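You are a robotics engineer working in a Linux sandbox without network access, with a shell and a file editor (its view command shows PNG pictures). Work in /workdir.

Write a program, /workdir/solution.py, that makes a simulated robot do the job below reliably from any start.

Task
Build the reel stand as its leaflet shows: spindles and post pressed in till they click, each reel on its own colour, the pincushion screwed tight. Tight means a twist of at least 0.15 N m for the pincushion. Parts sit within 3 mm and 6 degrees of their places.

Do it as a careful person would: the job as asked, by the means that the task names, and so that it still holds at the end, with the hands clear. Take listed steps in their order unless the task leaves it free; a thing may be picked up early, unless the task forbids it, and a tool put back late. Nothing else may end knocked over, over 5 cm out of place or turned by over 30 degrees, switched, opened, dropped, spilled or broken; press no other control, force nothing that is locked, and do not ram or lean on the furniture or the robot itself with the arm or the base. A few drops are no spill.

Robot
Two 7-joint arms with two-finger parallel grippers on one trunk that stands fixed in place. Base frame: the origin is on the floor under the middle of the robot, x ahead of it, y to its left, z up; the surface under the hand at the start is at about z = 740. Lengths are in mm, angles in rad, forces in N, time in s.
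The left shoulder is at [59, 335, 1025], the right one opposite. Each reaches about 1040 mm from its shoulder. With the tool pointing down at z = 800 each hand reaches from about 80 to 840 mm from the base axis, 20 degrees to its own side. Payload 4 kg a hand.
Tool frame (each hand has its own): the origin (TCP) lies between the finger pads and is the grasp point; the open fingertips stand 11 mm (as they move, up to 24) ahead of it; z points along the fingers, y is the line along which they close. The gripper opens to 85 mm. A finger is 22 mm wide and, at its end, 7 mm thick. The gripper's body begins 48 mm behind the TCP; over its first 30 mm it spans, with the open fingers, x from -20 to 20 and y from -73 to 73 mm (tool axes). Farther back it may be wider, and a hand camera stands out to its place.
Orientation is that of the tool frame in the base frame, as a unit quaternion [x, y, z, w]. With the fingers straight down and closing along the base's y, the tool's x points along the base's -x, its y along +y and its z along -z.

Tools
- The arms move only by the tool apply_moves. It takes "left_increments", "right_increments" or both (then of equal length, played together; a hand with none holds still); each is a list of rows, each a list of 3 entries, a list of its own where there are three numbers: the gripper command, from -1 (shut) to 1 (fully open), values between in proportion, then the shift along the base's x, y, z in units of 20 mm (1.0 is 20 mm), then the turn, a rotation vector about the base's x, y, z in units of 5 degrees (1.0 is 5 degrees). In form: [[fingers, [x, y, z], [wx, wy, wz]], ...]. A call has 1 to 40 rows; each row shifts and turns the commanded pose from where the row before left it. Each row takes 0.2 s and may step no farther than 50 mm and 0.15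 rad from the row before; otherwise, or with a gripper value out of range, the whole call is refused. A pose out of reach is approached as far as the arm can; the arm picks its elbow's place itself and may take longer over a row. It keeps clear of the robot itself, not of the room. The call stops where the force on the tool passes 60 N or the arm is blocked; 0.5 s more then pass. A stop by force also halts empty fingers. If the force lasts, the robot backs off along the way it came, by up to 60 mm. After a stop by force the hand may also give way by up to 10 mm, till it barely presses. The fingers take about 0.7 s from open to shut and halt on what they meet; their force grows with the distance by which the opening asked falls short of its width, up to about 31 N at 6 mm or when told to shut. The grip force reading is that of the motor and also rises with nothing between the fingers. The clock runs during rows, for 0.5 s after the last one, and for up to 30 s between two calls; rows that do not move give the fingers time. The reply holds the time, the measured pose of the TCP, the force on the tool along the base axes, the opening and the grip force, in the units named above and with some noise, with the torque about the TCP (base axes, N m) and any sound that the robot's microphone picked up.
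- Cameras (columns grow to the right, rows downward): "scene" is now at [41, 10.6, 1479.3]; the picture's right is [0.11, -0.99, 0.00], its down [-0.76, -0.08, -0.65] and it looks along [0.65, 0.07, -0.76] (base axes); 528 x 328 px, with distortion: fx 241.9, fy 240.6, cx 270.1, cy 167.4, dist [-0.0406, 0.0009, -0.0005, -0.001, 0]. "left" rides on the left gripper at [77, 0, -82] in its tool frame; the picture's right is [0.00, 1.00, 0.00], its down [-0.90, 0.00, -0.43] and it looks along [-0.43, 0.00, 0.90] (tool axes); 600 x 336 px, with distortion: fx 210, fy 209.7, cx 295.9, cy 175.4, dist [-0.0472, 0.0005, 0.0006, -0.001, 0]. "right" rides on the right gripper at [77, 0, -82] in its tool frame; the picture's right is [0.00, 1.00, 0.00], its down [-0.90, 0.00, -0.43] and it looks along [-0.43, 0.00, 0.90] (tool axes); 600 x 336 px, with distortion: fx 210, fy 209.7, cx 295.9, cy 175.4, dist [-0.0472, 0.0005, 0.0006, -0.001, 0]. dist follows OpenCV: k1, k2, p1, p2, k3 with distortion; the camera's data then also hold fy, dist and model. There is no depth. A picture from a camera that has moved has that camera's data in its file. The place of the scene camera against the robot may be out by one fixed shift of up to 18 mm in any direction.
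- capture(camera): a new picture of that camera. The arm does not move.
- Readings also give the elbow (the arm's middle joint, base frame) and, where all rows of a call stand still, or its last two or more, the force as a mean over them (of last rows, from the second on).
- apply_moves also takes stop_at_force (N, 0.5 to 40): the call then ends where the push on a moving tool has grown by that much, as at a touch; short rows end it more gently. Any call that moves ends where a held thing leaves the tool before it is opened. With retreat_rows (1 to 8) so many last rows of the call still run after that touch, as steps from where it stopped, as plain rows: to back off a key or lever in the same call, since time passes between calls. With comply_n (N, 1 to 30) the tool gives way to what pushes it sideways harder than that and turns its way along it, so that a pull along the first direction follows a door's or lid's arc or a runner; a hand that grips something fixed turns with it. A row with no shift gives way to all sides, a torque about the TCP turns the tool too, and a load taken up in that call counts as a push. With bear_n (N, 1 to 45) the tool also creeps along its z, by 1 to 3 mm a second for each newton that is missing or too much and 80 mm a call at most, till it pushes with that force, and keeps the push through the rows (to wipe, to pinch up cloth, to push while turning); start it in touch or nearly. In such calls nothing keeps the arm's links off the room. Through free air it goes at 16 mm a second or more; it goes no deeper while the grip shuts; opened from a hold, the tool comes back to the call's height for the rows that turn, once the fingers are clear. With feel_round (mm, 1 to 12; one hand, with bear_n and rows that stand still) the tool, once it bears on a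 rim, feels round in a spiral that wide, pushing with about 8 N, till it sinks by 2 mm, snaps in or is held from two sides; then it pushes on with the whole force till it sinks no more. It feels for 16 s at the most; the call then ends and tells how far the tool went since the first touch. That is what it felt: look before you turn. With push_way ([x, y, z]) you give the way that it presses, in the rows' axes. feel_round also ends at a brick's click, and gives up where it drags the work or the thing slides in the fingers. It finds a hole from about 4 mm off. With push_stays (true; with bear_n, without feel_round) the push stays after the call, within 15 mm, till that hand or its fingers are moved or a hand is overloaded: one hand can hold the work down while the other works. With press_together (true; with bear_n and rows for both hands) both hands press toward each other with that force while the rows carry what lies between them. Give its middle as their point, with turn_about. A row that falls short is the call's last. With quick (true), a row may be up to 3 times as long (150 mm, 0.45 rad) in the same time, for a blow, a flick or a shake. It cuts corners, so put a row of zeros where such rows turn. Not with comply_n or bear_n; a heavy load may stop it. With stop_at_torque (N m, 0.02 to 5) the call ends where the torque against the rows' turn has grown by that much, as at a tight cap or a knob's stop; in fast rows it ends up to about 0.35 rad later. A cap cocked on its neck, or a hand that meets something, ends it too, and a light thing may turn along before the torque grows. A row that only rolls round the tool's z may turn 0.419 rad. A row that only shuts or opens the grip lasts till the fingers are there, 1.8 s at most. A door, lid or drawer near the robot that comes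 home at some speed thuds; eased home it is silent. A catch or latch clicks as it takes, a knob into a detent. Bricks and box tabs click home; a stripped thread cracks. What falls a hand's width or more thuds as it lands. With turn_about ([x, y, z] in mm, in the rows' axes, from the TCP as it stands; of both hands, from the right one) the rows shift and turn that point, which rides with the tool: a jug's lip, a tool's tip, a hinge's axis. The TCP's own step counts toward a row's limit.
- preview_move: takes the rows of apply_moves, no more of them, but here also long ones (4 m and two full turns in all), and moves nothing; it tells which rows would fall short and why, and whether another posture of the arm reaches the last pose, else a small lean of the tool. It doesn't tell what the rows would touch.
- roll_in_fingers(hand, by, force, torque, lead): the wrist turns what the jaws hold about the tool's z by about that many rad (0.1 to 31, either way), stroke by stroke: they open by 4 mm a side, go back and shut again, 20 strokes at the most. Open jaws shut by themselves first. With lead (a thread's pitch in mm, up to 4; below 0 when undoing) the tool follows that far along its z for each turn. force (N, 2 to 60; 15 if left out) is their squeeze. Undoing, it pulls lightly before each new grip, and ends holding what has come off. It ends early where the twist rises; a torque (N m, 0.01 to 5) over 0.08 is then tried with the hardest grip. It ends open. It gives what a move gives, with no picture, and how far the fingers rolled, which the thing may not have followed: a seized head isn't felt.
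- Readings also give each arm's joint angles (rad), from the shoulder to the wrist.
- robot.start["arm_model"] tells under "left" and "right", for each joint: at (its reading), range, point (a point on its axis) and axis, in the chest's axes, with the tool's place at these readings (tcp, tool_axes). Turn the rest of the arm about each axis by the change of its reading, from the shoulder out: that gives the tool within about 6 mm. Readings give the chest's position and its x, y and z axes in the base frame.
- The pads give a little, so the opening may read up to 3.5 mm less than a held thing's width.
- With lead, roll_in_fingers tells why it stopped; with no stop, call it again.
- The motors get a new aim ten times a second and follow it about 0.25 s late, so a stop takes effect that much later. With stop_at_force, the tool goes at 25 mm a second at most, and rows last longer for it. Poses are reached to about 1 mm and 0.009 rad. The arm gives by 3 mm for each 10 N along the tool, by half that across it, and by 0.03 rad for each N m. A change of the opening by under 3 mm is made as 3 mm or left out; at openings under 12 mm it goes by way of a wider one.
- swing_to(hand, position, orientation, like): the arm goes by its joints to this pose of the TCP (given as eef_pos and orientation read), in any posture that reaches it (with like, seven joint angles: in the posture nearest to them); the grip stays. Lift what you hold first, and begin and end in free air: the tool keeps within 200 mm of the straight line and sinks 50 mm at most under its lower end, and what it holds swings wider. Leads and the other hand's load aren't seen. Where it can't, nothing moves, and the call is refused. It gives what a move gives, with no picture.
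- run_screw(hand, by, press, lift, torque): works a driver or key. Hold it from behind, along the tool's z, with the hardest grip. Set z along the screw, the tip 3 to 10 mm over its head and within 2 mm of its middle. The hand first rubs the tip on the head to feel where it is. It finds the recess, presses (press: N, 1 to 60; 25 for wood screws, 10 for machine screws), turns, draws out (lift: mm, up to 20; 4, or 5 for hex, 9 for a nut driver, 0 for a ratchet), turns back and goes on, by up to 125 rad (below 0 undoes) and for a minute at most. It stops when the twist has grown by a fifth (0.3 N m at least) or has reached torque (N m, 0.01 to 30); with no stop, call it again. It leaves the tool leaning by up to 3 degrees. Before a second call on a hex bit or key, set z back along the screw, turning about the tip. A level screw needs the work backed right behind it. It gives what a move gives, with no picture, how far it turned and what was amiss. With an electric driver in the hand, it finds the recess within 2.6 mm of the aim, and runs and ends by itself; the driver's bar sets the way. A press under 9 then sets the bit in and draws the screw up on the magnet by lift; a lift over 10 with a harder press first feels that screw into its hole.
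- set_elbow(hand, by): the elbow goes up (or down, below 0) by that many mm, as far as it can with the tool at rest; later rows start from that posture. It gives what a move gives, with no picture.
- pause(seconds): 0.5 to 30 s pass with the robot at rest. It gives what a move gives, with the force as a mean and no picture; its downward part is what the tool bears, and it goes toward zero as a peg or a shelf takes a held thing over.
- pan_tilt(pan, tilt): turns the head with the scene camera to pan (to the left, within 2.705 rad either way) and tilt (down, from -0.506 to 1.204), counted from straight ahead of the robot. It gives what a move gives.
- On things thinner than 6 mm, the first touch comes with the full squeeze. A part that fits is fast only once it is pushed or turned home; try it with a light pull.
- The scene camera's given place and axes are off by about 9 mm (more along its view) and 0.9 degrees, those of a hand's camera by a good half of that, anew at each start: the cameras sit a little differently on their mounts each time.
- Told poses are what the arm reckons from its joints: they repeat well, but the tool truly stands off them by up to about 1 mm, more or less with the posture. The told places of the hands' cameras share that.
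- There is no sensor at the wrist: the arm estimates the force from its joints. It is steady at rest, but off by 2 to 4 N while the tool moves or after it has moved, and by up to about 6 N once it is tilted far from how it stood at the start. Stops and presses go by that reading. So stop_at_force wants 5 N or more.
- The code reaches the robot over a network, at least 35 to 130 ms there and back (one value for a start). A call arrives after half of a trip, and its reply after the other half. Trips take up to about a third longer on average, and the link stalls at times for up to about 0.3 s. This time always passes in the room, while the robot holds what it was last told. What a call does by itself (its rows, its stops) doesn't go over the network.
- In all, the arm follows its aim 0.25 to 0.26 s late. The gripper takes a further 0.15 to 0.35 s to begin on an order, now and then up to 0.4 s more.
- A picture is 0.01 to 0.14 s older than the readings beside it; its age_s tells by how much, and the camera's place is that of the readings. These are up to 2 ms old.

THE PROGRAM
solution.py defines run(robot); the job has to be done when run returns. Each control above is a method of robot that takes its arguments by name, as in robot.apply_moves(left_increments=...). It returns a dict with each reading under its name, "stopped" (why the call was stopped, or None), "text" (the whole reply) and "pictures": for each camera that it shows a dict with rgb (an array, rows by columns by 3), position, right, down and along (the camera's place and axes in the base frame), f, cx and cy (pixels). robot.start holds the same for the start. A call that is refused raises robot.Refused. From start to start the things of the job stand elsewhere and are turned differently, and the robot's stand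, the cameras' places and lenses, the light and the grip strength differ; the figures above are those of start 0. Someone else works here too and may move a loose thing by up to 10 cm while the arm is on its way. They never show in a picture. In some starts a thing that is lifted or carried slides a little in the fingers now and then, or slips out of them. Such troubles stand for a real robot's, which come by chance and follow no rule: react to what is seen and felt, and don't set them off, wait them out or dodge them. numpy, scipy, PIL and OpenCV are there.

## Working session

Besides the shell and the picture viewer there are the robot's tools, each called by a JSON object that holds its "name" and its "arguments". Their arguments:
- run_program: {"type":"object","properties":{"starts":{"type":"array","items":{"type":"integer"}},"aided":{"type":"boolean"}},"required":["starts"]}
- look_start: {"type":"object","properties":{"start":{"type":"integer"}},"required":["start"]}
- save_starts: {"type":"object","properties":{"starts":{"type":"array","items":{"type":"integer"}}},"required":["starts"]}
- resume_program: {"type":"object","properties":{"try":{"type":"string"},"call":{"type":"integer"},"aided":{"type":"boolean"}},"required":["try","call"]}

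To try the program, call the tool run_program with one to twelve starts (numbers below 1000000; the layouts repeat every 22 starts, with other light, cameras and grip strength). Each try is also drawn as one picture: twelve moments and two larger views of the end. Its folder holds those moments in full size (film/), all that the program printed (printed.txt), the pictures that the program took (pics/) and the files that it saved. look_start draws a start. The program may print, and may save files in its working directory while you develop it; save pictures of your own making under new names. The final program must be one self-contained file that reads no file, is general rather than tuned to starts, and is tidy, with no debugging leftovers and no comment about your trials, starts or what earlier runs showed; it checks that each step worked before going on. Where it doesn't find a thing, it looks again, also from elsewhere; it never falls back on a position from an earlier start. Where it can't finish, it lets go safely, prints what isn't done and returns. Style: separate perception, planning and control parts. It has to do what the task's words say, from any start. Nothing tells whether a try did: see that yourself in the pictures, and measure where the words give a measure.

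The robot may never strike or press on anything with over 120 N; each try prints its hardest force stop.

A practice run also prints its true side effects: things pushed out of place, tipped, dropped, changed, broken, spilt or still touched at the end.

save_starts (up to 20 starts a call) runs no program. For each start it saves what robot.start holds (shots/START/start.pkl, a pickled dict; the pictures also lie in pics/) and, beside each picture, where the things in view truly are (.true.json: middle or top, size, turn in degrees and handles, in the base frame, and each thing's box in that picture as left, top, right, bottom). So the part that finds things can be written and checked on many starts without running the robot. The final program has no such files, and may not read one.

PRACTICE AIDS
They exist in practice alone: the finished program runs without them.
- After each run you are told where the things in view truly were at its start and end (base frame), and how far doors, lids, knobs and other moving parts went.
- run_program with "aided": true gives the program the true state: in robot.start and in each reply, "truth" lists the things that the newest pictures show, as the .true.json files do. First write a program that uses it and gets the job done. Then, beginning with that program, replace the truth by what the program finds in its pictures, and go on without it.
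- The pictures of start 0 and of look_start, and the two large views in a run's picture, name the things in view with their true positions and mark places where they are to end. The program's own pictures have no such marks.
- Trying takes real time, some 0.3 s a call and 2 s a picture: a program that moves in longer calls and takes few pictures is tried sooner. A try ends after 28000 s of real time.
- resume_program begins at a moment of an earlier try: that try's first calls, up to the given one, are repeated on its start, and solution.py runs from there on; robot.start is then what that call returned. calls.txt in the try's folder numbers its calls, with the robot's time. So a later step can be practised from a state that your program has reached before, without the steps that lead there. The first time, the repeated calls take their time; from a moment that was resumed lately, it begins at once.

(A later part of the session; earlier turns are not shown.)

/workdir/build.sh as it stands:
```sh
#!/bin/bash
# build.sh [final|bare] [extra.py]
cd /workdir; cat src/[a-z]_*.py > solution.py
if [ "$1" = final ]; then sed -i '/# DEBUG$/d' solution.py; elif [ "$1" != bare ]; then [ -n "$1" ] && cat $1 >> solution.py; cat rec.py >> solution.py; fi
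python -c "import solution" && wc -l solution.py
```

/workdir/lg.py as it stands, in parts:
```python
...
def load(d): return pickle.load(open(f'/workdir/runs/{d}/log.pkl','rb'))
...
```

```bash
cd /workdir && cat src/g_job.py
```

```text
# ======================================================================================
# Control: the job
# ======================================================================================

SEARCH_ORDER = ("disc", "cushion", "reel", "bobbin", "post")
ENGAGED = {"spindle": BASE_TOP - HOLE_FLOOR, "reel": HOLE_FLOOR + SPINDLE_LENGTH - BASE_TOP,
           "post": TENON_TOP - BASE_TOP, "disc": POST_NECK - POST_SHOULDER,
           "bobbin": DISC_HEIGHT - DISC_PLATE, "cushion": THREAD_LENGTH}
PUSH_FITS = {"spindle": (18, 30), "post": (22,)}
STEP = 14.0
STROKE = 6 * STEP
TIGHT = 0.3
NUDGES = [(0, 0), (0, 0), (-3, 0), (3, 0)]
PECKS = [(0, 0), (-3, 0), (3, 0), (0, -3), (0, 3), (-6, 0), (6, 0)]


class Builder:
    def __init__(self, robot):
        self.robot = robot
        self.arms = {side: Arm(robot, side) for side in ("left", "right")}
        self.arm = self.arms["left"]
        self.base = self.rack = self.table = self.hues = self.resting_place = None
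        self.loose, self.slots, self.twists = [], [], []
        self.failed_rightings = 0

    @property
    def mounted(self):
        return [slot.part for slot in self.slots if slot.part]

    @property
    def things(self):
        return [thing for thing in [self.base, self.rack] + self.loose + self.mounted if thing]

    @property
    def reaches(self):
        return {side: arm.reach for side, arm in self.arms.items()}

    def missing(self, kind):
        return [slot for slot in self.slots if slot.kind == kind and not slot.part]

    # ---- getting about -----------------------------------------------------------------

    def travel(self, arm, goal):
        """Goes up, across over everything on the way, and down to the goal."""
        if (is_askew(arm.pose) or is_askew(goal)) and (goal.rot * arm.pose.rot.inv()).magnitude() > 0.3:
            self.travel(arm, arm.reach.aloft(arm.pose.rot))
            arm.swing(arm.reach.aloft(goal.rot))
        height = safe_height(arm.pose.pos, goal.pos, max(arm.hang(), arm.hang(goal)), self.things)
        arm.rise(height)
        over = goal.shifted(max(0, height - goal.pos[2]) * UP)
        try:
            arm.move(over)
        except Trouble:
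            if arm.stopped or (arm.held and not arm.holds()):
                raise
            aside = 70 * UP - 60 * heading(arm.reach.bearing(arm.pose.pos))
            arm.move(arm.pose.shifted(aside))
            arm.swing(over.shifted(aside))
            arm.move(over)
        arm.move(goal, pace=25)

    def look_from(self, arm, goal):
        height = safe_height(goal.pos, goal.pos, arm.hang(goal), self.things)
        self.travel(arm, goal.shifted(max(0, height - goal.pos[2]) * UP))
        return arm.look()

    def park(self, arm):
        if not arm.parked:
            self.travel(arm, Pose(np.array([540, arm.sign * 440, TABLE_Z + 250]), hand_turn(0, 15)))
            arm.parked = True

    def use(self, side):
        """Gives one arm the room, with the other out of its way."""
        self.park(self.arms["right" if side == "left" else "left"])
        self.arm = self.arms[side]
        return self.arm

    # ---- looking round -----------------------------------------------------------------

    def sweep_views(self, arm, shift=0.0):
        """Pictures of the arm's half of the table from three places."""
        return [self.look_from(arm, Pose(np.array([x - abs(shift), arm.sign * y + shift, TABLE_Z + 245]),
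                                         hand_turn(arm.sign * yaw, 25)))
                for x, y, yaw in ((610, 350, 0), (710, 320, 0), (640, 160, -15))]

    def base_views(self, arm, base, yaws):
        bearing = arm.reach.bearing(base.pos)
        return [self.look_from(arm, viewpoint(base(BASE_TOP * UP), bearing + yaw, 30, 290)) for yaw in yaws]

    def calibrated_views(self, arm):
        """Sets the mount of the arm's camera; gives the views taken for that and the base's pose."""
        views = []
        for shift, yaws in ((0, (-35, 35)), (-70, (-20, 20)), (70, (-50, 0))):
            views += self.sweep_views(arm, shift)
            base = spot_base(views)
            if base is not None:
                views += self.base_views(arm, base, yaws)
                arm.mount, base, error = calibrate(views, base)
                if error < 0.3:
                    return views, base
        raise Trouble(f"the {arm.side} camera doesn't find the base")

    def survey(self):
        for arm in self.arms.values():
            arm.swing(Pose(np.array([610, arm.sign * 350, TABLE_Z + 245]), hand_turn(0, 25)))
        views, _ = self.calibrated_views(self.arms["right"])
        more, base = self.calibrated_views(self.use("left"))
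        views += more
        self.base = Thing("base", align_with_tenon(views, base))
        self.slots = list_slots(self.base)
        self.table = find_table(views, self.base.pose)
        self.hues = ring_hues(views, self.base.pose)
        self.take_stock(views, thorough=False)

    def take_stock(self, views, thorough):
        """Finds all that is still to be mounted."""
        self.loose = []
        self.rack = find_rack(views) or self.rack
        for kind in SEARCH_ORDER:
            if self.missing(kind):
                self.loose += find_things(views, kind, len(self.missing(kind)), self.table, self.things, thorough)
        if self.rack:
            self.loose += find_spindles(views, self.rack, len(self.missing("spindle")), self.table,
                                        self.things, thorough)
        reels = [thing for thing in self.loose if thing.kind == "reel"]
        if reels:
            free = {slot.ring: self.hues[slot.ring] for slot in self.missing("reel")}
            name_reels(views, reels, free, self.things)

    def look_again(self, shift):
        """Looks over the whole table anew, for things that aren't where they were."""
        views = []
        for side in sorted(self.arms, key=lambda side: side != self.arm.side):
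            views += self.sweep_views(self.use(side), shift)
        self.seek_stand(nearest_views(views, self.base.top, 2))
        self.take_stock(views, thorough=True)

    def seek_stand(self, views):
        pose, met = find_stand(views, self.base, self.mounted)
        if met > SURE:
            self.move_stand(pose)

    def track_stand(self, view, turns=(0,)):
        """Brings the poses of the base and of all on it up to date; tells whether the view shows it."""
        held = [Thing(self.arm.held.kind, view.tool * self.arm.held.pose)] if self.arm.held else []
        pose, met = fit_stand([view], self.base, self.mounted, self.loose + held, turns)
        if met > SURE:
            self.move_stand(pose)
        return met > SURE

    def move_stand(self, pose):
        change = pose * self.base.pose.inv()
        for thing in [self.base] + self.mounted:
            thing.pose = change * thing.pose

    # ---- taking a thing ----------------------------------------------------------------

    def confirm(self, arm, thing, reach):
        """Measures a thing from close by, and tells how far it stands from where it was thought."""
        view, before = arm.look(), thing.top
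        if thing.kind == "spindle" and not thing.lies:
            pose, met = settle_spindle(view, thing, reach)
        else:
            pose, met = settle([view], thing, reach, self.things)
        if met < (0.3 if thing.kind == "post" else SURE):
            raise Trouble(f"the {thing.kind} isn't where it was")
        thing.pose = pose
        return np.linalg.norm(thing.top - before)

    def seize(self, arm, thing, grasp, width, opening):
        """Comes down over a thing and grips it; grasp gives the tool's pose for where it is by now."""
        above = max(thing.top[2] + 14 - (grasp().pos[2] - arm.hang(grasp())), 30) * UP
        arm.ask_opening(opening)
        self.travel(arm, grasp().shifted(above))
        self.confirm(arm, thing, 9)
        arm.move(grasp().shifted(above), within=1.5)
        for pace in (5, 3):
            if arm.off(grasp()) > 2.5:
                arm.feel_to(grasp(), pace)
        if arm.pose.pos[2] - grasp().pos[2] > 2.5:
            raise Trouble(f"the fingers met something beside the {thing.kind}")
        if self.confirm(arm, thing, 4) > 3:
            raise Trouble(f"the {thing.kind} has moved")
        arm.move(grasp(), within=1.5)
        arm.grip(thing, width)
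        self.loose.remove(thing)

    def take(self, thing, slot):
        grip = GRIPS[thing.kind]
        plan = plan_transfer(self.reaches, thing, slot.seat, self.things, self.table,
                             STROKE / 2 if thing.kind == "cushion" else 0)
        if plan is None:
            raise Trouble(f"no arm reaches the {thing.kind}")
        arm = self.use(plan.side)
        pads = plan.hold.inv()(PAD_MIDDLE)[2]

        def grasp():
            yaw = plan.yaw + (wrap(thing.pose.yaw - plan.yaw, 90) if thing.kind in SYMMETRY else 0)
            return upright(thing.pose(pads * UP) - pads * UP, yaw) * plan.hold.inv()

        self.seize(arm, thing, grasp, grip.width, grip.opening)
        arm.held.pose = centred_hold(arm.pose, thing.pose, pads)
        self.resting_place = upright(thing.pose.pos, (arm.pose * arm.held.pose).yaw)
        arm.rise(arm.pose.pos[2] + 26, pace=9)
        return arm

    def set_down(self, arm):
        """Lowers the held thing to its resting place, feeling for the hole in the rack, and lets go."""
        tool = self.resting_place * arm.held.pose.inv()
        self.travel(arm, tool.shifted(36 * UP))
        for peck in PECKS if arm.held.kind == "spindle" else PECKS[:1]:
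            arm.rise(tool.pos[2] + 30, pace=10)
            arm.move(tool.shifted(turn(tool.yaw).apply([*peck, 30])), pace=10, within=1)
            arm.feel_down(tool.pos[2] - 2, 2)
            print(len(self.robot.log), "set down", arm.held.kind, peck, round(arm.pose.pos[2] - tool.pos[2], 1))  # DEBUG
            if arm.pose.pos[2] - tool.pos[2] < 14:
                break
        arm.release()
        arm.rise(arm.pose.pos[2] + 60, pace=10)

    def stand_up(self, thing):
        """Stands a fallen thing up again, if need be after laying it in a better place."""
        for _ in range(2):
            plans = plan_righting(self.reaches, thing, self.things, self.table) if thing.lies else []
            if not plans:
                return
            plan = plans[self.failed_rightings % len(plans)]
            print(len(self.robot.log), "right", thing.kind, thing.middle.round(), round(thing.pose.tilt), plan.side, round(plan.cost, 1), "lean", round((plan.start * plan.grasp).tilt - 180), plan.width, "to", plan.goal.pos.round(), round(plan.goal.tilt))  # DEBUG
            arm, hold, thing.pose = self.use(plan.side), plan.grasp.inv(), plan.start
            self.failed_rightings += 1
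            self.seize(arm, thing, lambda: thing.pose * plan.grasp, plan.width, plan.opening)
            arm.held.pose = hold.shifted((arm.held.middle - replace(thing, pose=hold).middle) * [1, 0, 1])
            self.resting_place = thing.pose = plan.goal
            arm.rise(arm.pose.pos[2] + 26, pace=9)
            self.set_down(arm)
            self.loose.append(thing)
            self.failed_rightings = 0

    # ---- putting it on the stand -------------------------------------------------------

    def gauge(self, arm):
        """Touches the base's top with the held spindle's foot, to learn how far it has slid."""
        level = self.base.pose.pos[2] + BASE_TOP - 0.5
        arm.feel_down(arm.pose.pos[2] - (arm.pose * arm.held.pose).pos[2] + level - 12, 1.5)
        foot = arm.pose * arm.held.pose
        print(len(self.robot.log), "gauged", round(level - foot.pos[2], 1))  # DEBUG
        arm.held.pose = arm.pose.inv() * foot.shifted((level - foot.pos[2]) * UP)

    def aim(self, arm, slot, yaw, in_doubt):
        """Looks at the held thing and its seat from just above; gives the tool's seated pose."""
        part = arm.held

        def seated():
            turned = wrap(slot.seat.yaw - yaw, 90) if part.kind in SYMMETRY else 0
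            return upright(slot.seat.pos, yaw + turned) * part.pose.inv()

        lift = ENGAGED[part.kind] + 30
        back = -16 * heading(yaw) if part.kind == "spindle" else 0
        ungauged = part.kind == "spindle"
        for _ in range(3):
            self.travel(arm, seated().shifted(lift * UP + back))
            view = arm.look()
            hold, met = fit_held(view, part.kind, part.pose)
            slid = np.linalg.norm(hold.pos - part.pose.pos) > 2.5
            print(f"{len(self.robot.log) - 1} {part.kind} {met:.2f}", np.round(turn(-view.tool.yaw).apply((view.tool * hold).pos - (view.tool * part.pose).pos), 1)) if met < 0.5 or slid else 0  # DEBUG
            if not self.track_stand(view):
                self.seek_stand(self.base_views(arm, self.base.pose, (0,)))
            elif ungauged and (slid or in_doubt):
                self.gauge(arm)
                ungauged = False
            else:
                break
        else:
            raise Trouble("the stand isn't where it was")
        if met > 0.3:
            part.pose = hold
        if part.kind == "bobbin":
            disc = slot.carrier.part
            pose, met = settle([view], disc, 2, self.things + [Thing("bobbin", view.tool * part.pose)])
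            if met > SURE:
                disc.pose = pose
        return seated()

    @staticmethod
    def catch_thread(arm):
        """Gives the held cushion a short turn under a light push; tells whether the thread took."""
        start, axis = arm.pose, (arm.pose * arm.held.pose).pos
        arm.follow(*(start.turned(turn(-angle), axis).shifted(-3 * UP) for angle in range(0, 31, 5)),
                   bearing=True)
        arm.ease()
        if arm.is_held_down():
            return True
        arm.move(start)
        return False

    def start_on_seat(self, arm, slot, yaw):
        """Brings the held thing onto its peg or into its hole; gives the tool's seated pose."""
        depth, clicks = ENGAGED[slot.kind], arm.clicks
        for attempt, nudge in enumerate(NUDGES):
            seated = self.aim(arm, slot, yaw, attempt == 1).shifted(turn(yaw).apply([*nudge, 0]))
            arm.move(seated.shifted((depth + (20 if slot.kind == "disc" else 10)) * UP), pace=10, within=1.5)
            for radius in (0, 1.5, 2.5):
                if radius:
                    print(f"{len(self.robot.log)} wiggle {slot.kind} {radius} at {arm.pose.pos[2] - seated.pos[2] - depth:.1f}") if radius > 2 else 0  # DEBUG
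                    arm.wiggle(radius)
                arm.feel_to(seated.shifted((depth - 12) * UP), 1.5)
                inside = seated.pos[2] + depth - arm.pose.pos[2] > 7 or arm.clicks > clicks
                if self.catch_thread(arm) if slot.kind == "cushion" else inside:
                    return seated
            arm.rise(seated.pos[2] + depth + 12, pace=10)
        raise Trouble(f"the {slot.kind} doesn't go onto its seat")

    @staticmethod
    def slide_home(arm, seated):
        """Lowers the held thing along its peg."""
        arm.feel_down(seated.pos[2] - 1, 4)
        if arm.pose.pos[2] - seated.pos[2] > 3:
            print("high", arm.held.kind, round(arm.pose.pos[2] - seated.pos[2], 1))  # DEBUG
            arm.wiggle(1.5)
            arm.feel_down(seated.pos[2] - 1, 4)

    def sits(self, arm, part):
        """Looks whether a part is where it was left, and measures it."""
        for yaw in (None, -25, 25):
            view = arm.look() if yaw is None else \
                self.look_from(arm, viewpoint(part.top, arm.reach.bearing(part.top) + yaw, 25, 170))
            self.track_stand(view)
            pose, met = settle([view], part, 3, self.things)
            if met > SURE and np.linalg.norm(pose.pos - part.pose.pos) < 2.5:
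                part.pose = pose
                return True
            print(len(self.robot.log) - 1, "doubt", part.kind, np.round(pose.pos - part.pose.pos, 1), round(met, 2))  # DEBUG
        return False

    def put(self, arm, slot):
        part, clicks = arm.held, arm.clicks
        sweep = 15 if part.kind == "cushion" else 0
        _, yaw = best_stance(arm.reach, part.kind, slot.seat, part.pose, self.things, self.table, 60, sweep)
        seated = self.start_on_seat(arm, slot, yaw + sweep)
        for force in PUSH_FITS.get(part.kind, ()):
            if arm.clicks == clicks:
                arm.feel_down(min(seated.pos[2], arm.pose.pos[2]) - force / SPRING, 2, force)
        if part.kind not in (*PUSH_FITS, "cushion"):
            self.slide_home(arm, seated)
            slot.home = True
        arm.release()
        slot.part, part.pose = part, slot.seat.shifted((part.kind == "cushion") * THREAD_LENGTH * UP)
        arm.rise(part.top[2] + arm.hang() + 35, pace=15)
        if part.kind in PUSH_FITS:
            slot.home = arm.clicks > clicks
        if not self.sits(arm, part) and arm.clicks == clicks:
            slot.part, slot.home = None, False
            raise Trouble(f"the {part.kind} isn't on its seat")

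    # ---- making it fast ----------------------------------------------------------------

    def press_on_top(self, part):
        """Presses a push fit home with shut fingers; tells whether it clicked."""
        arm, clicks = self.arm, self.arm.clicks
        tool = pressing_pose(arm.reach, part.top)
        arm.set_opening(0)
        if np.linalg.norm(arm.pose.pos[:2] - tool.pos[:2]) > 50:
            self.look_from(arm, viewpoint(part.top, arm.reach.bearing(part.top), 25, 170))
        arm.move(tool.shifted(20 * UP), pace=15)
        for force in (28, 42):
            if arm.clicks == clicks:
                arm.feel_to(tool.shifted(-(force / SPRING + 3) * UP), 2, force)
        arm.move(tool.shifted(35 * UP), pace=15)
        arm.set_opening(60)
        print(len(self.robot.log), "pressed on", part.kind, arm.clicks > clicks)  # DEBUG
        self.sits(arm, part)
        return arm.clicks > clicks

    def tighten(self, slot):
        """Turns the cushion down its thread, stroke by stroke; tells whether it came tight.

        The hand bears down meanwhile, so that the stand doesn't turn along. The twist is read after
        each step of a stroke and set against what the arm has read while the cushion ran freely.
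        """
        arm, part, twists = self.arm, slot.part, self.twists
        hold, yaw = screwing_stance(arm.reach, part, self.things, self.table, STROKE / 2)
        arm.ask_opening(GRIPS["cushion"].opening)

        def tools(push=0.0):
            left = max(THREAD_LENGTH - len(twists) * STEP / 360 * THREAD_LEAD, 0)
            return [upright(slot.seat.pos + (left - push / SPRING) * UP, yaw + STROKE / 2 - angle) * hold.inv()
                    for angle in np.arange(0, STROKE + 1, STEP)]

        self.travel(arm, tools()[0].shifted(45 * UP))
        arm.feel_to(tools()[0], 5)
        while len(twists) * STEP < 9 * 360:
            arm.grip(part, GRIPS["cushion"].width)
            first, *steps = tools(push=10)
            arm.follow(first, pace=5, bearing=True)
            for tool in steps:
                arm.follow(tool, bearing=True)
                twists.append(arm.twist)
                if len(twists) * STEP > 5.5 * 360 and np.mean(twists[-2:]) - np.median(twists) > TIGHT:
                    print(len(self.robot.log), "tight", len(twists) * STEP, np.round(twists[-5:] - np.median(twists), 2), round(np.max(np.convolve(twists[:-6] - np.median(twists), [0.5, 0.5])), 2))  # DEBUG
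                    arm.ease()
                    arm.release()
                    return True
            arm.ease()
            arm.release()
            arm.follow(*tools()[-2::-1])
        return False

    # ---- the whole job -----------------------------------------------------------------

    def let_go(self):
        """Frees the hand: a loose thing goes back to its place, a mounted one stays."""
        arm = self.arm
        if arm.held and arm.holds() and not (arm.held.kind == "cushion" and arm.is_held_down()):
            self.set_down(arm)
        elif arm.held:
            arm.release()

    def fill(self, slot):
        for attempt, shift in enumerate((0, -60, 60, 0, -30, 30)):
            try:
                for thing in [thing for thing in self.loose if thing.lies]:
                    self.stand_up(thing)
                if not slot.part:
                    self.put(self.take(choose(self.loose, slot, attempt), slot), slot)
                if not slot.home:
                    slot.home = self.tighten(slot) if slot.kind == "cushion" else self.press_on_top(slot.part)
                if slot.home:
                    return
            except Trouble as trouble:
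                print(f"Looking again: {trouble}")
                print("  at", len(self.robot.log))  # DEBUG
                self.let_go()
                self.look_again(shift)
        raise Trouble(f"the {slot.kind} couldn't be fitted")

    def build(self):
        self.survey()
        for slot in self.slots:
            self.fill(slot)

    def withdraw(self):
        for step in [self.let_go] + [partial(self.park, arm) for arm in self.arms.values()]:
            try:
                step()
            except (Trouble, self.robot.Refused) as trouble:
                print(f"While withdrawing: {trouble}")


def run(robot):
    builder = Builder(robot)
    try:
        builder.build()
    except (Trouble, robot.Refused) as trouble:
        left = Counter(slot.kind for slot in builder.slots if not slot.home)
        print(f"Stopped: {trouble}. Not done:", ", ".join(f"{n} x {kind}" for kind, n in left.items()) or "all")
    builder.withdraw()
```

```bash
cd /workdir && cat x3.py x4.py rec.py t27.py dev.py ed.py lg.py resume.py; ls runs | tail -30
```

```text
# ---- practice: staged drops ----
_follow=Arm.follow; _state={'n':Counter(),'plan':None}
def _dropping(arm,*poses,pace=40.0,bearing=False,**options):
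    st=_state
    if st['plan'] is None:
        st['rng']=np.random.default_rng(int(abs(arm.robot.start['left_eef_pos'][0])*10)); st['plan']=DROPS(st['rng'])
    d=poses[-1].pos-arm.aim.pos
    if arm.held and not bearing and np.hypot(*d[:2])>90 and not is_askew(arm.pose) and 'aim' in [f.name for f in __import__('traceback').extract_stack()]:
        k=arm.held.kind; st['n'][k]+=1
        if (k,st['n'][k]) in st['plan']:
            N=int(np.ceil(np.linalg.norm(d)/40)); j=int(st['rng'].integers(0,max(N-2,1))); op=(arm.width+6)/42.5-1
            arm.robot.apply_moves(**{arm.side+'_increments':[[-1 if i<j else op,(d/N/20).tolist(),[0,0,0]] for i in range(min(N,j+4))]})
            arm.read(arm.robot.apply_moves(**{arm.side+'_increments':[[-1,[0,0,0],[0,0,0]]]})); arm.aim=arm.pose
            raise Trouble('STAGED DROP '+k)
    return _follow(arm,*poses,pace=pace,bearing=bearing,**options)
Arm.follow=_dropping
def DROPS(rng): return [('spindle',1),('spindle',4),('reel',1),('reel',4)]
_build=Builder.build
def _short(b):
    b.survey()
    for s in b.slots[:12]: b.fill(s)
Builder.build=_short

def _go(b):
    robot=b.robot; b.survey(); rng=np.random.default_rng(int(b.base.pose.pos[0]*10))
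    for k in range(5):
        slot=b.slots[k]; thing=choose(b.loose,slot,0); arm=b.take(thing,slot)
        goal=upright(slot.seat.pos,arm.reach.bearing(slot.seat.pos))*arm.held.pose.inv()
        arm.rise(TABLE_Z+99+arm.hang()); goal=goal.shifted((arm.pose.pos[2]-goal.pos[2])*UP)
        d=goal.pos-arm.pose.pos; N=int(np.ceil(np.linalg.norm(d)/40)); j=rng.integers(0,max(N-2,1))
        robot.apply_moves(left_increments=[[-1 if i<j else 14/42.5-1,(d/N/20).tolist(),[0,0,0]] for i in range(min(N,j+4))])
        arm.read(robot.pause(seconds=2)); arm.aim=arm.pose; arm.ask_opening(60)
    b.look_again(0)
    for t in b.loose:
        if t.lies:
            for yaw,pitch in((0,25),(-30,25),(30,25)):
                try: b.look_from(b.use('left'),viewpoint(t.middle,b.arms['left'].reach.bearing(t.middle)+yaw,pitch,150))
                except Trouble as e: print(e)
    print([t.middle.round().tolist() for t in b.loose if t.lies])
Builder.build=_go


# ---- development recorder ----
import pickle as _pk, traceback as _tb, sys as _sys
_run = run
class _Rec:
    def __init__(s, r):
        s._r = r; s.start = r.start; s.Refused = r.Refused; s.log = [('start', {}, dict(r.start), '')]
    def __getattr__(s, name):
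        def call(**kw):
            where = '>'.join(f.name for f in _tb.extract_stack()[:-1] if f.name not in ('run', 'build', '<module>') and 'solution' in f.filename)
            try: rep = getattr(s._r, name)(**kw)
            except s.Refused as e:
                s.log.append((name, kw, {'refused': str(e)}, where)); raise
            s.log.append((name, kw, dict(rep), where)); return rep
        return call
def run(robot):
    r = _Rec(robot)
    try: _run(r)
    except Exception: print("\n".join(l[:150] for l in _tb.format_exc().splitlines()[-7:]))
    finally:
        for e in r.log:
            if 'pictures' in e[2]:
                e[2]['pictures'] = {c: {**p, 'rgb': cv2.imencode('.png', np.ascontiguousarray(p['rgb']))[1]} for c, p in e[2]['pictures'].items()}
        _pk.dump(r.log, open('log.pkl', 'wb'))
from dev import *
T={'19':[(797,49),(729,-76),(707,80),(770,-10)],'20':[(740,117),(689,335),(793,168),(727,217)],'21':[(776,-47),(731,160),(694,156)]}
ims=[]
def prof(v,pose,offs,u):
    P=np.array([[[0,o,z] for z in u] for o in offs],float)
    return v.sample(v.project(pose(P)))
def edge(p,u):
    g=np.maximum(-np.diff(p),0)**3; um=(u[1:]+u[:-1])/2
    return (g*um).sum()/(g.sum()+1e-12)
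for k,ts in T.items():
    d='028_start'+k; S=[state(d,i) for i in caps(d,'_go>look_from')]
    for x,y in ts:
        c=np.array([x,y,750.]); s=S[-1]; t=min([t for t in s.loose if t.lies],key=lambda t:np.linalg.norm(t.middle-c))
        views=sorted([q.v for q in S],key=lambda v:np.linalg.norm((v.camera(150*UP)-c)[:2]))[:3]
        p,m=settle(views,t,12,s.things,10); t=Thing('spindle',p)
        good=p.turned(turn(180),t.middle); u=np.arange(68,81,0.25); A=[];B=[];C=[]
        for v in views:
            f=[]
            for pose in(good,p):
                mid=prof(v,pose,[-0.7,0,0.7],u).mean(0); side=prof(v,pose,[-3,-2.4,2.4,3],u).mean(0)
                wide=prof(v,pose,np.arange(-3,3.1,0.5),u).mean(0)
                f.append([edge(-mid[:,2],u)-edge(-side[:,2],u),edge(-wide[:,2],u)-edge(wide[:,1],u),edge(mid[:,1],u)-edge(side[:,1],u)])
                if v is views[0]: ims.append(cv2.resize((255*np.clip(prof(v,pose,np.arange(-7,7,0.25),u),0,1)).astype(np.uint8)[:,:,::-1],None,fx=2.4,fy=2.4))
            dlt=np.subtract(*f); A.append(dlt[0]);B.append(dlt[1]);C.append(dlt[2])
        print(k,x,y,np.round(A,1),np.round(B,1),np.round(C,1),[int(np.linalg.norm((v.camera.pos-t.middle)[:2])) for v in views])
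mont(ims,'v/a.png',1,12,rot=False)
import pickle,cv2,sys,glob,time
for f in sorted(glob.glob('/workdir/src/[a-z]_*.py')): exec(compile(open(f).read(),f,'exec'))
from mont import mont
np.set_printoptions(suppress=True,precision=2,linewidth=170)
def mk(p,mount=np.zeros(6)):
    p={'tag':'','width':85,**p}
    v=View(p,Pose(np.array(p['tcp'],float),Rotation.from_quat(p['quat'])),p['width'],mount); v.tag=p['tag']; v.truth=p.get('truth'); v.cam=p['cam']; return v
def draw(v,items,k=4,half=None,centre=None,gamma=0.8,text=''):
    """items: list of (edges,pose,things)"""
    pts=[]
    for edges,pose,things in items:
        e=in_sight(v,edges,pose,things)
        if e: pts.append(v.project(pose(np.vstack([x.points for x in e]))))
    pts=np.vstack(pts) if pts else np.zeros((0,2))
    if centre is None: centre=(pts.min(0)+pts.max(0))/2 if len(pts) else np.array([300,170])
    if half is None: half=200//k
    o=np.round(centre-half).astype(int)
    pad=cv2.copyMakeBorder(v.rgb,400,400,400,400,cv2.BORDER_CONSTANT)
    o=np.clip(o,-400,[600,336])
    im=pad[o[1]+400:o[1]+400+2*half,o[0]+400:o[0]+400+2*half]
    im=(255*np.clip(im,0,1)**gamma).astype(np.uint8)[:,:,::-1]
    im=cv2.resize(im,None,fx=k,fy=k,interpolation=cv2.INTER_CUBIC)
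    for q in (pts-o+0.5)*k-0.5: cv2.circle(im,tuple(np.round(q).astype(int).tolist()),1,(255,255,0),-1)
    cv2.putText(im,text,(3,12),0,0.45,(0,0,255),1)
    return im

import replay as _rp, lg as _lg
from types import SimpleNamespace as _NS
_logs={}
def state(d,i):
    if d not in _logs: _logs[d]=(_lg.load(d),_rp.states(d))
    L,S=_logs[d]; s=S[i]
    P=lambda p:Pose(p[0].copy(),Rotation.from_quat(p[1]))
    T=lambda t:t and Thing(t[0],P(t[1]),t[2])
    p=L[i][2]['pictures'][s['side']]
    v=View({**p,'rgb':cv2.imdecode(p['rgb'],1)},P(s['tool']),s['opening'],s['mount'])
    n=_NS(v=v,held=T(s['held']),base=T(s['base']),rack=T(s['rack']),loose=[T(t) for t in s['loose']],mounted=[T(t) for t in s['mounted']],where=s['where'],i=i,side=s['side'],table=s['table'] and (Table(*s['table']) if len(s['table'])==3 else Table(s['table'][0][:,0].min(0),s['table'][0][:,0].max(0),s['table'][1])),hues=s['hues'])
    n.things=[t for t in [n.base,n.rack]+n.loose+n.mounted if t]
    return n
def caps(d,pat=''):
    import re
    return [i for i,s in _rp.states(d).items() if re.search(pat,s['where'])]
def sub(f,a,b):
    f='/workdir/src/'+f; s=open(f).read(); assert s.count(a)==1,(f,a,s.count(a)); open(f,'w').write(s.replace(a,b))
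def between(f,a,b,new):
    f='/workdir/src/'+f; s=open(f).read(); i=s.index(a); j=s.index(b,i+1) if b else len(s); open(f,'w').write(s[:i]+new+s[j:])
import pickle,sys,numpy as np,re
np.set_printoptions(suppress=True,precision=1,linewidth=200)
from scipy.spatial.transform import Rotation
def load(d): return pickle.load(open(f'/workdir/runs/{d}/log.pkl','rb'))
def line(i,e):
    n,kw,r,w=e
    w=w.replace('>follow','').replace('fill>','')
    if 'refused' in r: return f"{i} {n} REFUSED {r['refused'][:200]} {w}"
    if n=='capture': return f"{i} capture {kw['camera']} {w}"
    side='left' if ('left_increments' in kw or kw.get('hand')=='left') else 'right'
    rows=kw.get(side+'_increments')
    opt={k:v for k,v in kw.items() if k.startswith('stop') or k in('bear_n','feel_round')}
    R=Rotation.from_quat(r[side+'_orientation']); z=R.apply([0,0,1]); x=R.apply([1,0,0])
    a=lambda k:','.join(f'{v:.1f}' for v in r[side+k])
    return f"{i} t{r['t']:.0f} {side[0]} {'' if rows else n}{len(rows) if rows else ''} {list(opt.values()) or ''} p{a('_eef_pos')} y{np.degrees(np.arctan2(x[1],x[0])):.0f} F{a('_ft_force')} w{r[side+'_gripper_width']} {'STOP' if r['stopped'] else ''} {r.get('heard','')} {w}"
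if __name__=='__main__':
    L=load(sys.argv[1]); a,b=(int(x) for x in sys.argv[2:4]) if len(sys.argv)>3 else (1,len(L))
    pat=sys.argv[4] if len(sys.argv)>4 else ''
    for i in range(a,min(b,len(L))):
        s=line(i,L[i])
        if re.search(pat,s): print(s)
"""resume.py RUN CALL [extra.py]: writes a solution.py that goes on from that call with the current sources."""
import sys,pickle,os,io,contextlib,base64,subprocess
from replay import *
d,n=sys.argv[1],int(sys.argv[2]); f=f'/workdir/runs/{d}/snap{n}.pkl'
if not os.path.exists(f):
    m=module(d); fake=Fake(load(d),n+1); b=m.Builder(fake)
    with contextlib.redirect_stdout(io.StringIO()):
        try: b.build()
        except End: pass
    assert fake.i==n+1,fake.i
    b.robot=None
    for a in b.arms.values(): a.robot=None
    pickle.dump(b,open(f,'wb'))
subprocess.run('./build.sh bare',shell=True)
stub=f'''
import pickle as _p, io as _io, base64 as _b
class _U(_p.Unpickler):
    def find_class(s,m,n): return (_B if n=='Builder' else globals()[n]) if m=='sol' else super().find_class(m,n)
_B=Builder
def _make(robot):
    b=_U(_io.BytesIO(_b.b64decode({base64.b64encode(open(f,'rb').read())!r}))).load()
    b.robot=robot
    for a in b.arms.values(): a.robot=robot
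    def build():
        todo=[s for s in b.slots if not s.home]
        if b.arm.held and not todo[0].part:
            try: b.put(b.arm,todo[0])
            except Trouble as t: print(t); b.let_go(); b.look_again(0)
        for s in todo[:_N]: b.fill(s)
    b.build=build
    return b
_N=99
_run0=run
def run(robot):
    global Builder
    globals()['_Builder']=Builder; Builder=_make
    try: _run0(robot)
    finally: Builder=_B
'''
extra=open(sys.argv[3]).read() if len(sys.argv)>3 else ''
open('solution.py','a').write(stub+extra+open('rec.py').read())
017_start8
018_start8
019_start8
020_start4
020_start5
021_start0
021_start1
021_start6
021_start7
021_start8
021_start9
022_start7
023_start7
024_start10
024_start11
024_start12
024_start13
024_start14
024_start15
025_start16
025_start17
025_start18
025_start19
026_start16
026_start17
027_start17
027_start18
028_start19
028_start20
028_start21
```

```bash
cd /workdir && ./build.sh final
```

```text
1894 solution.py
```

{"name": "run_program", "arguments": {"starts": [22]}}

```text
start 22: the program ran to its end; ended at 944 s after 696 calls; force stops 0; side effects: none; picture: runs/029_start22/film.png
truly, at the start (base frame, mm): reel stand base middle [714.0, 2.0, 758.0], turned -97.0 degrees; red cotton reel middle [730.0, 418.0, 763.0], turned 61.0 degrees; orange cotton reel middle [625.0, 213.0, 763.0], turned -164.0 degrees; yellow cotton reel middle [786.0, 221.0, 763.0], turned 83.0 degrees; green cotton reel middle [592.0, 404.0, 763.0], turned 150.0 degrees; blue cotton reel middle [544.0, 16.0, 763.0], turned -12.0 degrees; purple cotton reel middle [546.0, 228.0, 763.0], turned 125.0 degrees; bobbin disc middle [666.0, -214.0, 752.0], turned 122.0 degrees; bobbin middle [673.0, -348.0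, 746.0], turned -139.0 degrees; bobbin middle [546.0, -139.0, 746.0], turned 64.0 degrees; bobbin middle [784.0, -243.0, 746.0], turned -34.0 degrees; bobbin middle [554.0, -372.0, 746.0], turned -103.0 degrees; spindle middle [578.0, 307.0, 783.0], turned -83.0 degrees; spindle middle [618.0, 312.0, 783.0], turned -83.0 degrees; spindle middle [658.0, 316.0, 783.0], turned -83.0 degrees; spindle middle [697.0, 321.0, 783.0], turned -83.0 degrees
truly, at the end (base frame, mm): reel stand base middle [714.0, 5.0, 758.0], turned -99.0 degrees; red cotton reel middle [654.0, 53.0, 785.0], turned 27.0 degrees; orange cotton reel middle [727.0, 82.0, 785.0], turned -174.0 degrees; yellow cotton reel middle [787.0, 33.0, 785.0], turned 68.0 degrees; green cotton reel middle [775.0, -44.0, 785.0], turned 113.0 degrees; blue cotton reel middle [702.0, -72.0, 785.0], turned -13.0 degrees; purple cotton reel middle [642.0, -23.0, 785.0], turned 103.0 degrees; bobbin disc middle [714.0, 5.0, 869.0], turned 81.0 degrees; bobbin middle [709.0, -33.0, 871.0], turned -84.0 degrees; bobbin middle [751.0, -1.0, 871.0], turned 59.0 degrees; bobbin middle [677.0, 11.0, 871.0], turned -20.0 degrees; bobbin middle [720.0, 42.0, 871.0], turned -43.0 degrees; spindle middle [787.0, 33.0, 786.0], turned -104.0 degrees; spindle middle [775.0, -44.0, 786.0], turned -110.0 degrees; spindle middle [726.0, 82.0, 786.0], turned -103.0 degrees; spindle middle [702.0, -72.0, 786.0], turned -116.0 degrees
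Looking again: the bobbin isn't where it was
```

```bash
cd /workdir && python lg.py 027_start17 1 2000 'REFUSED|swing' | cut -c1-330; python lg.py 027_start18 1 2000 'REFUSED|swing' | cut -c1-330; python - <<'E'
import lg,numpy as np
for d in('027_start17','027_start18'):
    L=lg.load(d)
    for i,e in enumerate(L):
        if e[0]=='swing_to' and i>5:
            s=e[1]['hand']; print(d,i,np.round(e[1]['position']),np.round(e[1]['orientation'],2),L[i-1][2].get(s+'_joint angles'),e[2].get(s+'_joint angles'),e[2].get('refused'))
print(L[0][2]['arm_model']['left'])
E
```

```text
1 t8 l swing_to  p610.0,349.8,985.1 y0 F-3.4,1.9,0.3 w85.1   _short>survey>swing
2 t16 r swing_to  p609.9,-349.9,984.7 y-0 F-0.4,1.2,-1.2 w85.1   _short>survey>swing
56 t127 l swing_to  p552.0,230.0,1001.9 y124 F-2.2,0.6,0.7 w20.1   _short>stand_up>seize>travel>swing
65 t143 l swing_to  p613.3,334.7,1003.9 y0 F-2.6,1.5,0.1 w20.1   _short>look_again>sweep_views>look_from>travel>swing
84 t194 l swing_to  p611.2,127.9,1094.5 y-58 F-3.0,0.2,-0.8 w20.1   _short>stand_up>seize>travel>swing
94 t211 l swing_to  p613.8,334.5,1004.8 y-0 F-1.1,-0.3,-0.6 w20.1   _short>look_again>sweep_views>look_from>travel>swing
115 t265 l swing_to  p550.0,228.0,1002.0 y122 F-2.4,0.6,-0.4 w20.1   _short>stand_up>seize>travel>swing
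126 t287 l swing_to  p735.1,206.6,1159.5 y-27 F-4.5,2.9,-1.1 w7.6   _short>stand_up>set_down>travel>swing
135 t307 l swing_to  p613.2,340.6,1004.3 y3 F-2.9,-0.1,-0.1 w26.2   _short>take>seize>travel>swing
303 t655 l swing_to  p607.5,124.7,1094.3 y-59 F-3.3,1.3,0.0 w20.1   _short>stand_up>seize>travel>swing
309 t669 l swing_to  p613.2,334.3,1005.0 y0 F-1.4,0.7,0.7 w20.1   _short>look_again>sweep_views>look_from>travel>swing
328 t723 l swing_to  p604.8,123.7,1094.9 y-60 F-2.6,1.7,1.7 w20.1   _short>stand_up>seize>travel>swing
341 swing_to REFUSED it found no way there; nothing moved _short>stand_up>set_down>travel>swing
343 swing_to REFUSED it found no way there; nothing moved _short>let_go>set_down>travel>swing
345 swing_to REFUSED it found no way there; nothing moved withdraw>let_go>set_down>travel>swing
346 t746 l swing_to  p562.3,335.0,985.8 y-0 F-1.5,0.8,0.2 w7.6   withdraw>park>travel>swing
1 t7 l swing_to  p609.7,350.1,984.7 y-0 F0.4,1.4,0.3 w85.1   _short>survey>swing
2 t15 r swing_to  p610.0,-350.1,985.4 y-0 F-0.4,-1.7,-2.0 w85.1   _short>survey>swing
57 t126 l swing_to  p513.8,262.4,985.7 y118 F-0.3,1.6,-0.6 w20.0   _short>stand_up>seize>travel>swing
63 t136 l swing_to  p606.7,333.8,1004.7 y0 F-0.1,0.4,-1.0 w20.0   _short>look_again>sweep_views>look_from>travel>swing
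85 t190 l swing_to  p523.7,217.0,1002.0 y112 F-0.2,1.4,-1.6 w20.0   _short>stand_up>seize>travel>swing
94 t204 l swing_to  p607.1,333.9,1004.7 y0 F-0.3,0.4,-1.5 w20.0   _short>look_again>sweep_views>look_from>travel>swing
116 t261 l swing_to  p525.3,216.7,1002.4 y113 F1.5,0.2,-1.1 w20.0   _short>stand_up>seize>travel>swing
125 t274 l swing_to  p606.9,333.2,1004.1 y-0 F-0.5,0.4,-1.0 w20.0   _short>look_again>sweep_views>look_from>travel>swing
143 t327 l swing_to  p505.1,259.5,985.7 y111 F0.3,1.1,-1.3 w20.0   _short>stand_up>seize>travel>swing
152 t340 l swing_to  p606.4,333.5,1004.8 y0 F0.6,1.3,-0.7 w20.0   _short>look_again>sweep_views>look_from>travel>swing
171 t392 l swing_to  p446.8,408.7,986.0 y-69 F1.0,-0.1,-0.9 w20.0   _short>stand_up>seize>travel>swing
180 t406 l swing_to  p607.2,333.5,1004.3 y0 F-1.3,1.2,0.5 w20.0   _short>look_again>sweep_views>look_from>travel>swing
027_start17 56 [ 552.  230. 1002.] [ 0.5  0.9 -0.1  0.2] [0.005, 0.34, 0.012, 1.681, -0.009, 0.859, 0.016] [0.684, 0.469, 1.026, 1.703, -0.871, 1.192, -1.545] None
027_start17 65 [ 613.  335. 1004.] [1.  0.  0.2 0. ] [0.682, 0.468, 1.026, 1.709, -0.88, 1.175, -1.546] [-0.021, 0.339, -0.007, 1.684, -0.01, 0.682, 0.023] None
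027_start17 84 [ 611.  127. 1094.] [-0.8  0.4 -0.4 -0.2] [-0.002, 0.339, 0.014, 1.682, 0.002, 0.857, 0.009] [-0.679, 0.536, -1.018, 1.656, -0.398, 0.59, 1.162] None
027_start17 94 [ 613.  335. 1004.] [1.  0.  0.2 0. ] [-0.696, 0.553, -1.061, 1.66, -0.349, 0.585, 1.136] [-0.038, 0.34, -0.031, 1.681, 0.005, 0.686, 0.01] None
027_start17 115 [ 549.  228. 1002.] [ 0.5  0.9 -0.1  0.2] [-0.037, 0.34, -0.024, 1.684, -0.005, 0.855, 0.019] [0.654, 0.454, 0.974, 1.7, -0.846, 1.182, -1.539] None
027_start17 126 [ 735.  206. 1159.] [ 0.8 -0.2  0.5  0.1] [0.656, 0.452, 0.976, 1.702, -0.845, 1.182, -1.539] [-0.651, 0.511, -0.965, 1.66, -0.255, 0.073, 0.724] None
027_start17 135 [ 613.  341. 1004.] [ 1.   0.   0.2 -0. ] [-0.649, 0.506, -0.96, 1.663, -0.342, 0.075, 0.806] [0.0, 0.339, 0.019, 1.681, 0.01, 0.688, -0.037] None
027_start17 303 [ 608.  125. 1094.] [-0.8  0.4 -0.4 -0.2] [0.115, 0.339, 0.171, 1.686, -0.089, 0.866, 0.084] [-0.677, 0.532, -1.023, 1.66, -0.394, 0.593, 1.162] None
027_start17 309 [ 613.  335. 1004.] [1.  0.  0.2 0. ] [-0.695, 0.546, -1.054, 1.667, -0.375, 0.574, 1.152] [-0.033, 0.337, -0.026, 1.686, 0.005, 0.681, 0.007] None
027_start17 328 [ 605.  124. 1094.] [-0.8  0.5 -0.4 -0.2] [-0.035, 0.34, -0.023, 1.679, -0.003, 0.86, 0.017] [-0.682, 0.536, -1.026, 1.66, -0.403, 0.6, 1.182] None
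027_start17 341 [ 673.  343. 1041.] [-0.   0.9  0.   0.3] [-0.688, 0.543, -1.038, 1.658, -0.393, 0.609, 1.182] None it found no way there; nothing moved
027_start17 343 [ 673.  343. 1041.] [-0.   0.9  0.   0.3] [-0.689, 0.543, -1.04, 1.663, -0.394, 0.604, 1.185] None it found no way there; nothing moved
027_start17 345 [ 673.  343. 1041.] [-0.   0.9  0.   0.3] [-0.686, 0.545, -1.038, 1.66, -0.393, 0.606, 1.183] None it found no way there; nothing moved
027_start17 346 [563. 335. 986.] [1.  0.  0.1 0. ] None [-0.042, 0.339, -0.033, 1.684, 0.007, 0.857, 0.01] None
027_start18 57 [514. 263. 986.] [ 0.5  0.8 -0.1  0.1] [-0.042, 0.323, -0.04, 1.705, 0.002, 0.85, 0.01] [0.773, 0.506, 1.173, 1.733, -0.768, 1.258, -1.447] None
027_start18 63 [ 607.  333. 1004.] [1.  0.  0.2 0. ] [0.778, 0.508, 1.182, 1.733, -0.771, 1.258, -1.454] [-0.01, 0.326, 0.003, 1.698, -0.009, 0.686, 0.014] None
027_start18 85 [ 524.  217. 1002.] [ 0.6  0.8 -0.1  0.2] [-0.005, 0.321, 0.009, 1.705, -0.012, 0.855, 0.023] [0.578, 0.393, 0.819, 1.724, -0.763, 1.175, -1.45] None
027_start18 94 [ 607.  333. 1004.] [1.  0.  0.2 0. ] [0.583, 0.389, 0.824, 1.728, -0.766, 1.178, -1.433] [-0.007, 0.326, 0.007, 1.698, -0.014, 0.686, 0.023] None
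027_start18 116 [ 525.  217. 1002.] [ 0.5  0.8 -0.1  0.2] [0.002, 0.325, 0.014, 1.702, -0.007, 0.857, 0.017] [0.641, 0.419, 0.925, 1.728, -0.813, 1.208, -1.419] None
027_start18 125 [ 607.  333. 1004.] [1.  0.  0.2 0. ] [0.649, 0.417, 0.934, 1.733, -0.817, 1.197, -1.433] [0.016, 0.323, 0.031, 1.705, -0.019, 0.677, 0.024] None
027_start18 143 [505. 259. 986.] [ 0.6  0.8 -0.1  0.1] [-0.019, 0.325, -0.014, 1.702, 0.0, 0.857, 0.003] [0.684, 0.44, 1.0, 1.73, -0.674, 1.218, -1.422] None
027_start18 152 [ 607.  333. 1004.] [1.  0.  0.2 0. ] [0.674, 0.438, 0.988, 1.728, -0.672, 1.218, -1.408] [0.003, 0.323, 0.021, 1.705, -0.023, 0.677, 0.026] None
027_start18 171 [447. 408. 986.] [-0.8  0.6  0.1  0.1] [0.003, 0.323, 0.021, 1.705, -0.012, 0.848, 0.021] [-0.476, 0.401, -0.651, 1.686, 0.485, 1.306, 0.873] None
027_start18 180 [ 607.  333. 1004.] [1.  0.  0.2 0. ] [-0.487, 0.403, -0.665, 1.688, 0.49, 1.302, 0.904] [-0.045, 0.325, -0.044, 1.705, 0.016, 0.672, -0.005] None
{'at': [-0.89605, 0.43982, -0.04835, 1.48685, 0.02147, 1.21615, -2.29563], 'range': [[-3.05433, 3.05433], [-2.19911, 2.19911], [-3.05433, 3.05433], [0.03491, 2.53073], [-3.05433, 3.05433], [-2.04204, 2.04204], [-3.05433, 3.05433]], 'point': [[60.0, 330.0, -128.4], [55.8, 333.4, 0.0], [106.8, 407.3, 190.4], [167.5, 473.0, 380.8], [302.1, 615.0, 308.5], [368.2, 689.1, 271.6], [368.3, 688.9, 104.2]], 'axis': [[0.0, 0.0, -1.0], [-0.7808, 0.6247, 0.0], [0.266, 0.3325, 0.9048], [-0.7527, 0.6581, -0.0205], [0.6225, 0.7011, -0.3479], [-0.7479, 0.6638, -0.0004], [-0.0001, -0.0007, -1.0]], 'slides': [False, False, False, False, False, False, False], 'tcp': [368.3, 688.8, -37.9], 'tool_axes': [[-1.0, 0.001, 0.0001], [0.001, 1.0, -0.0007], [-0.0001, -0.0007, -1.0]]}
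```

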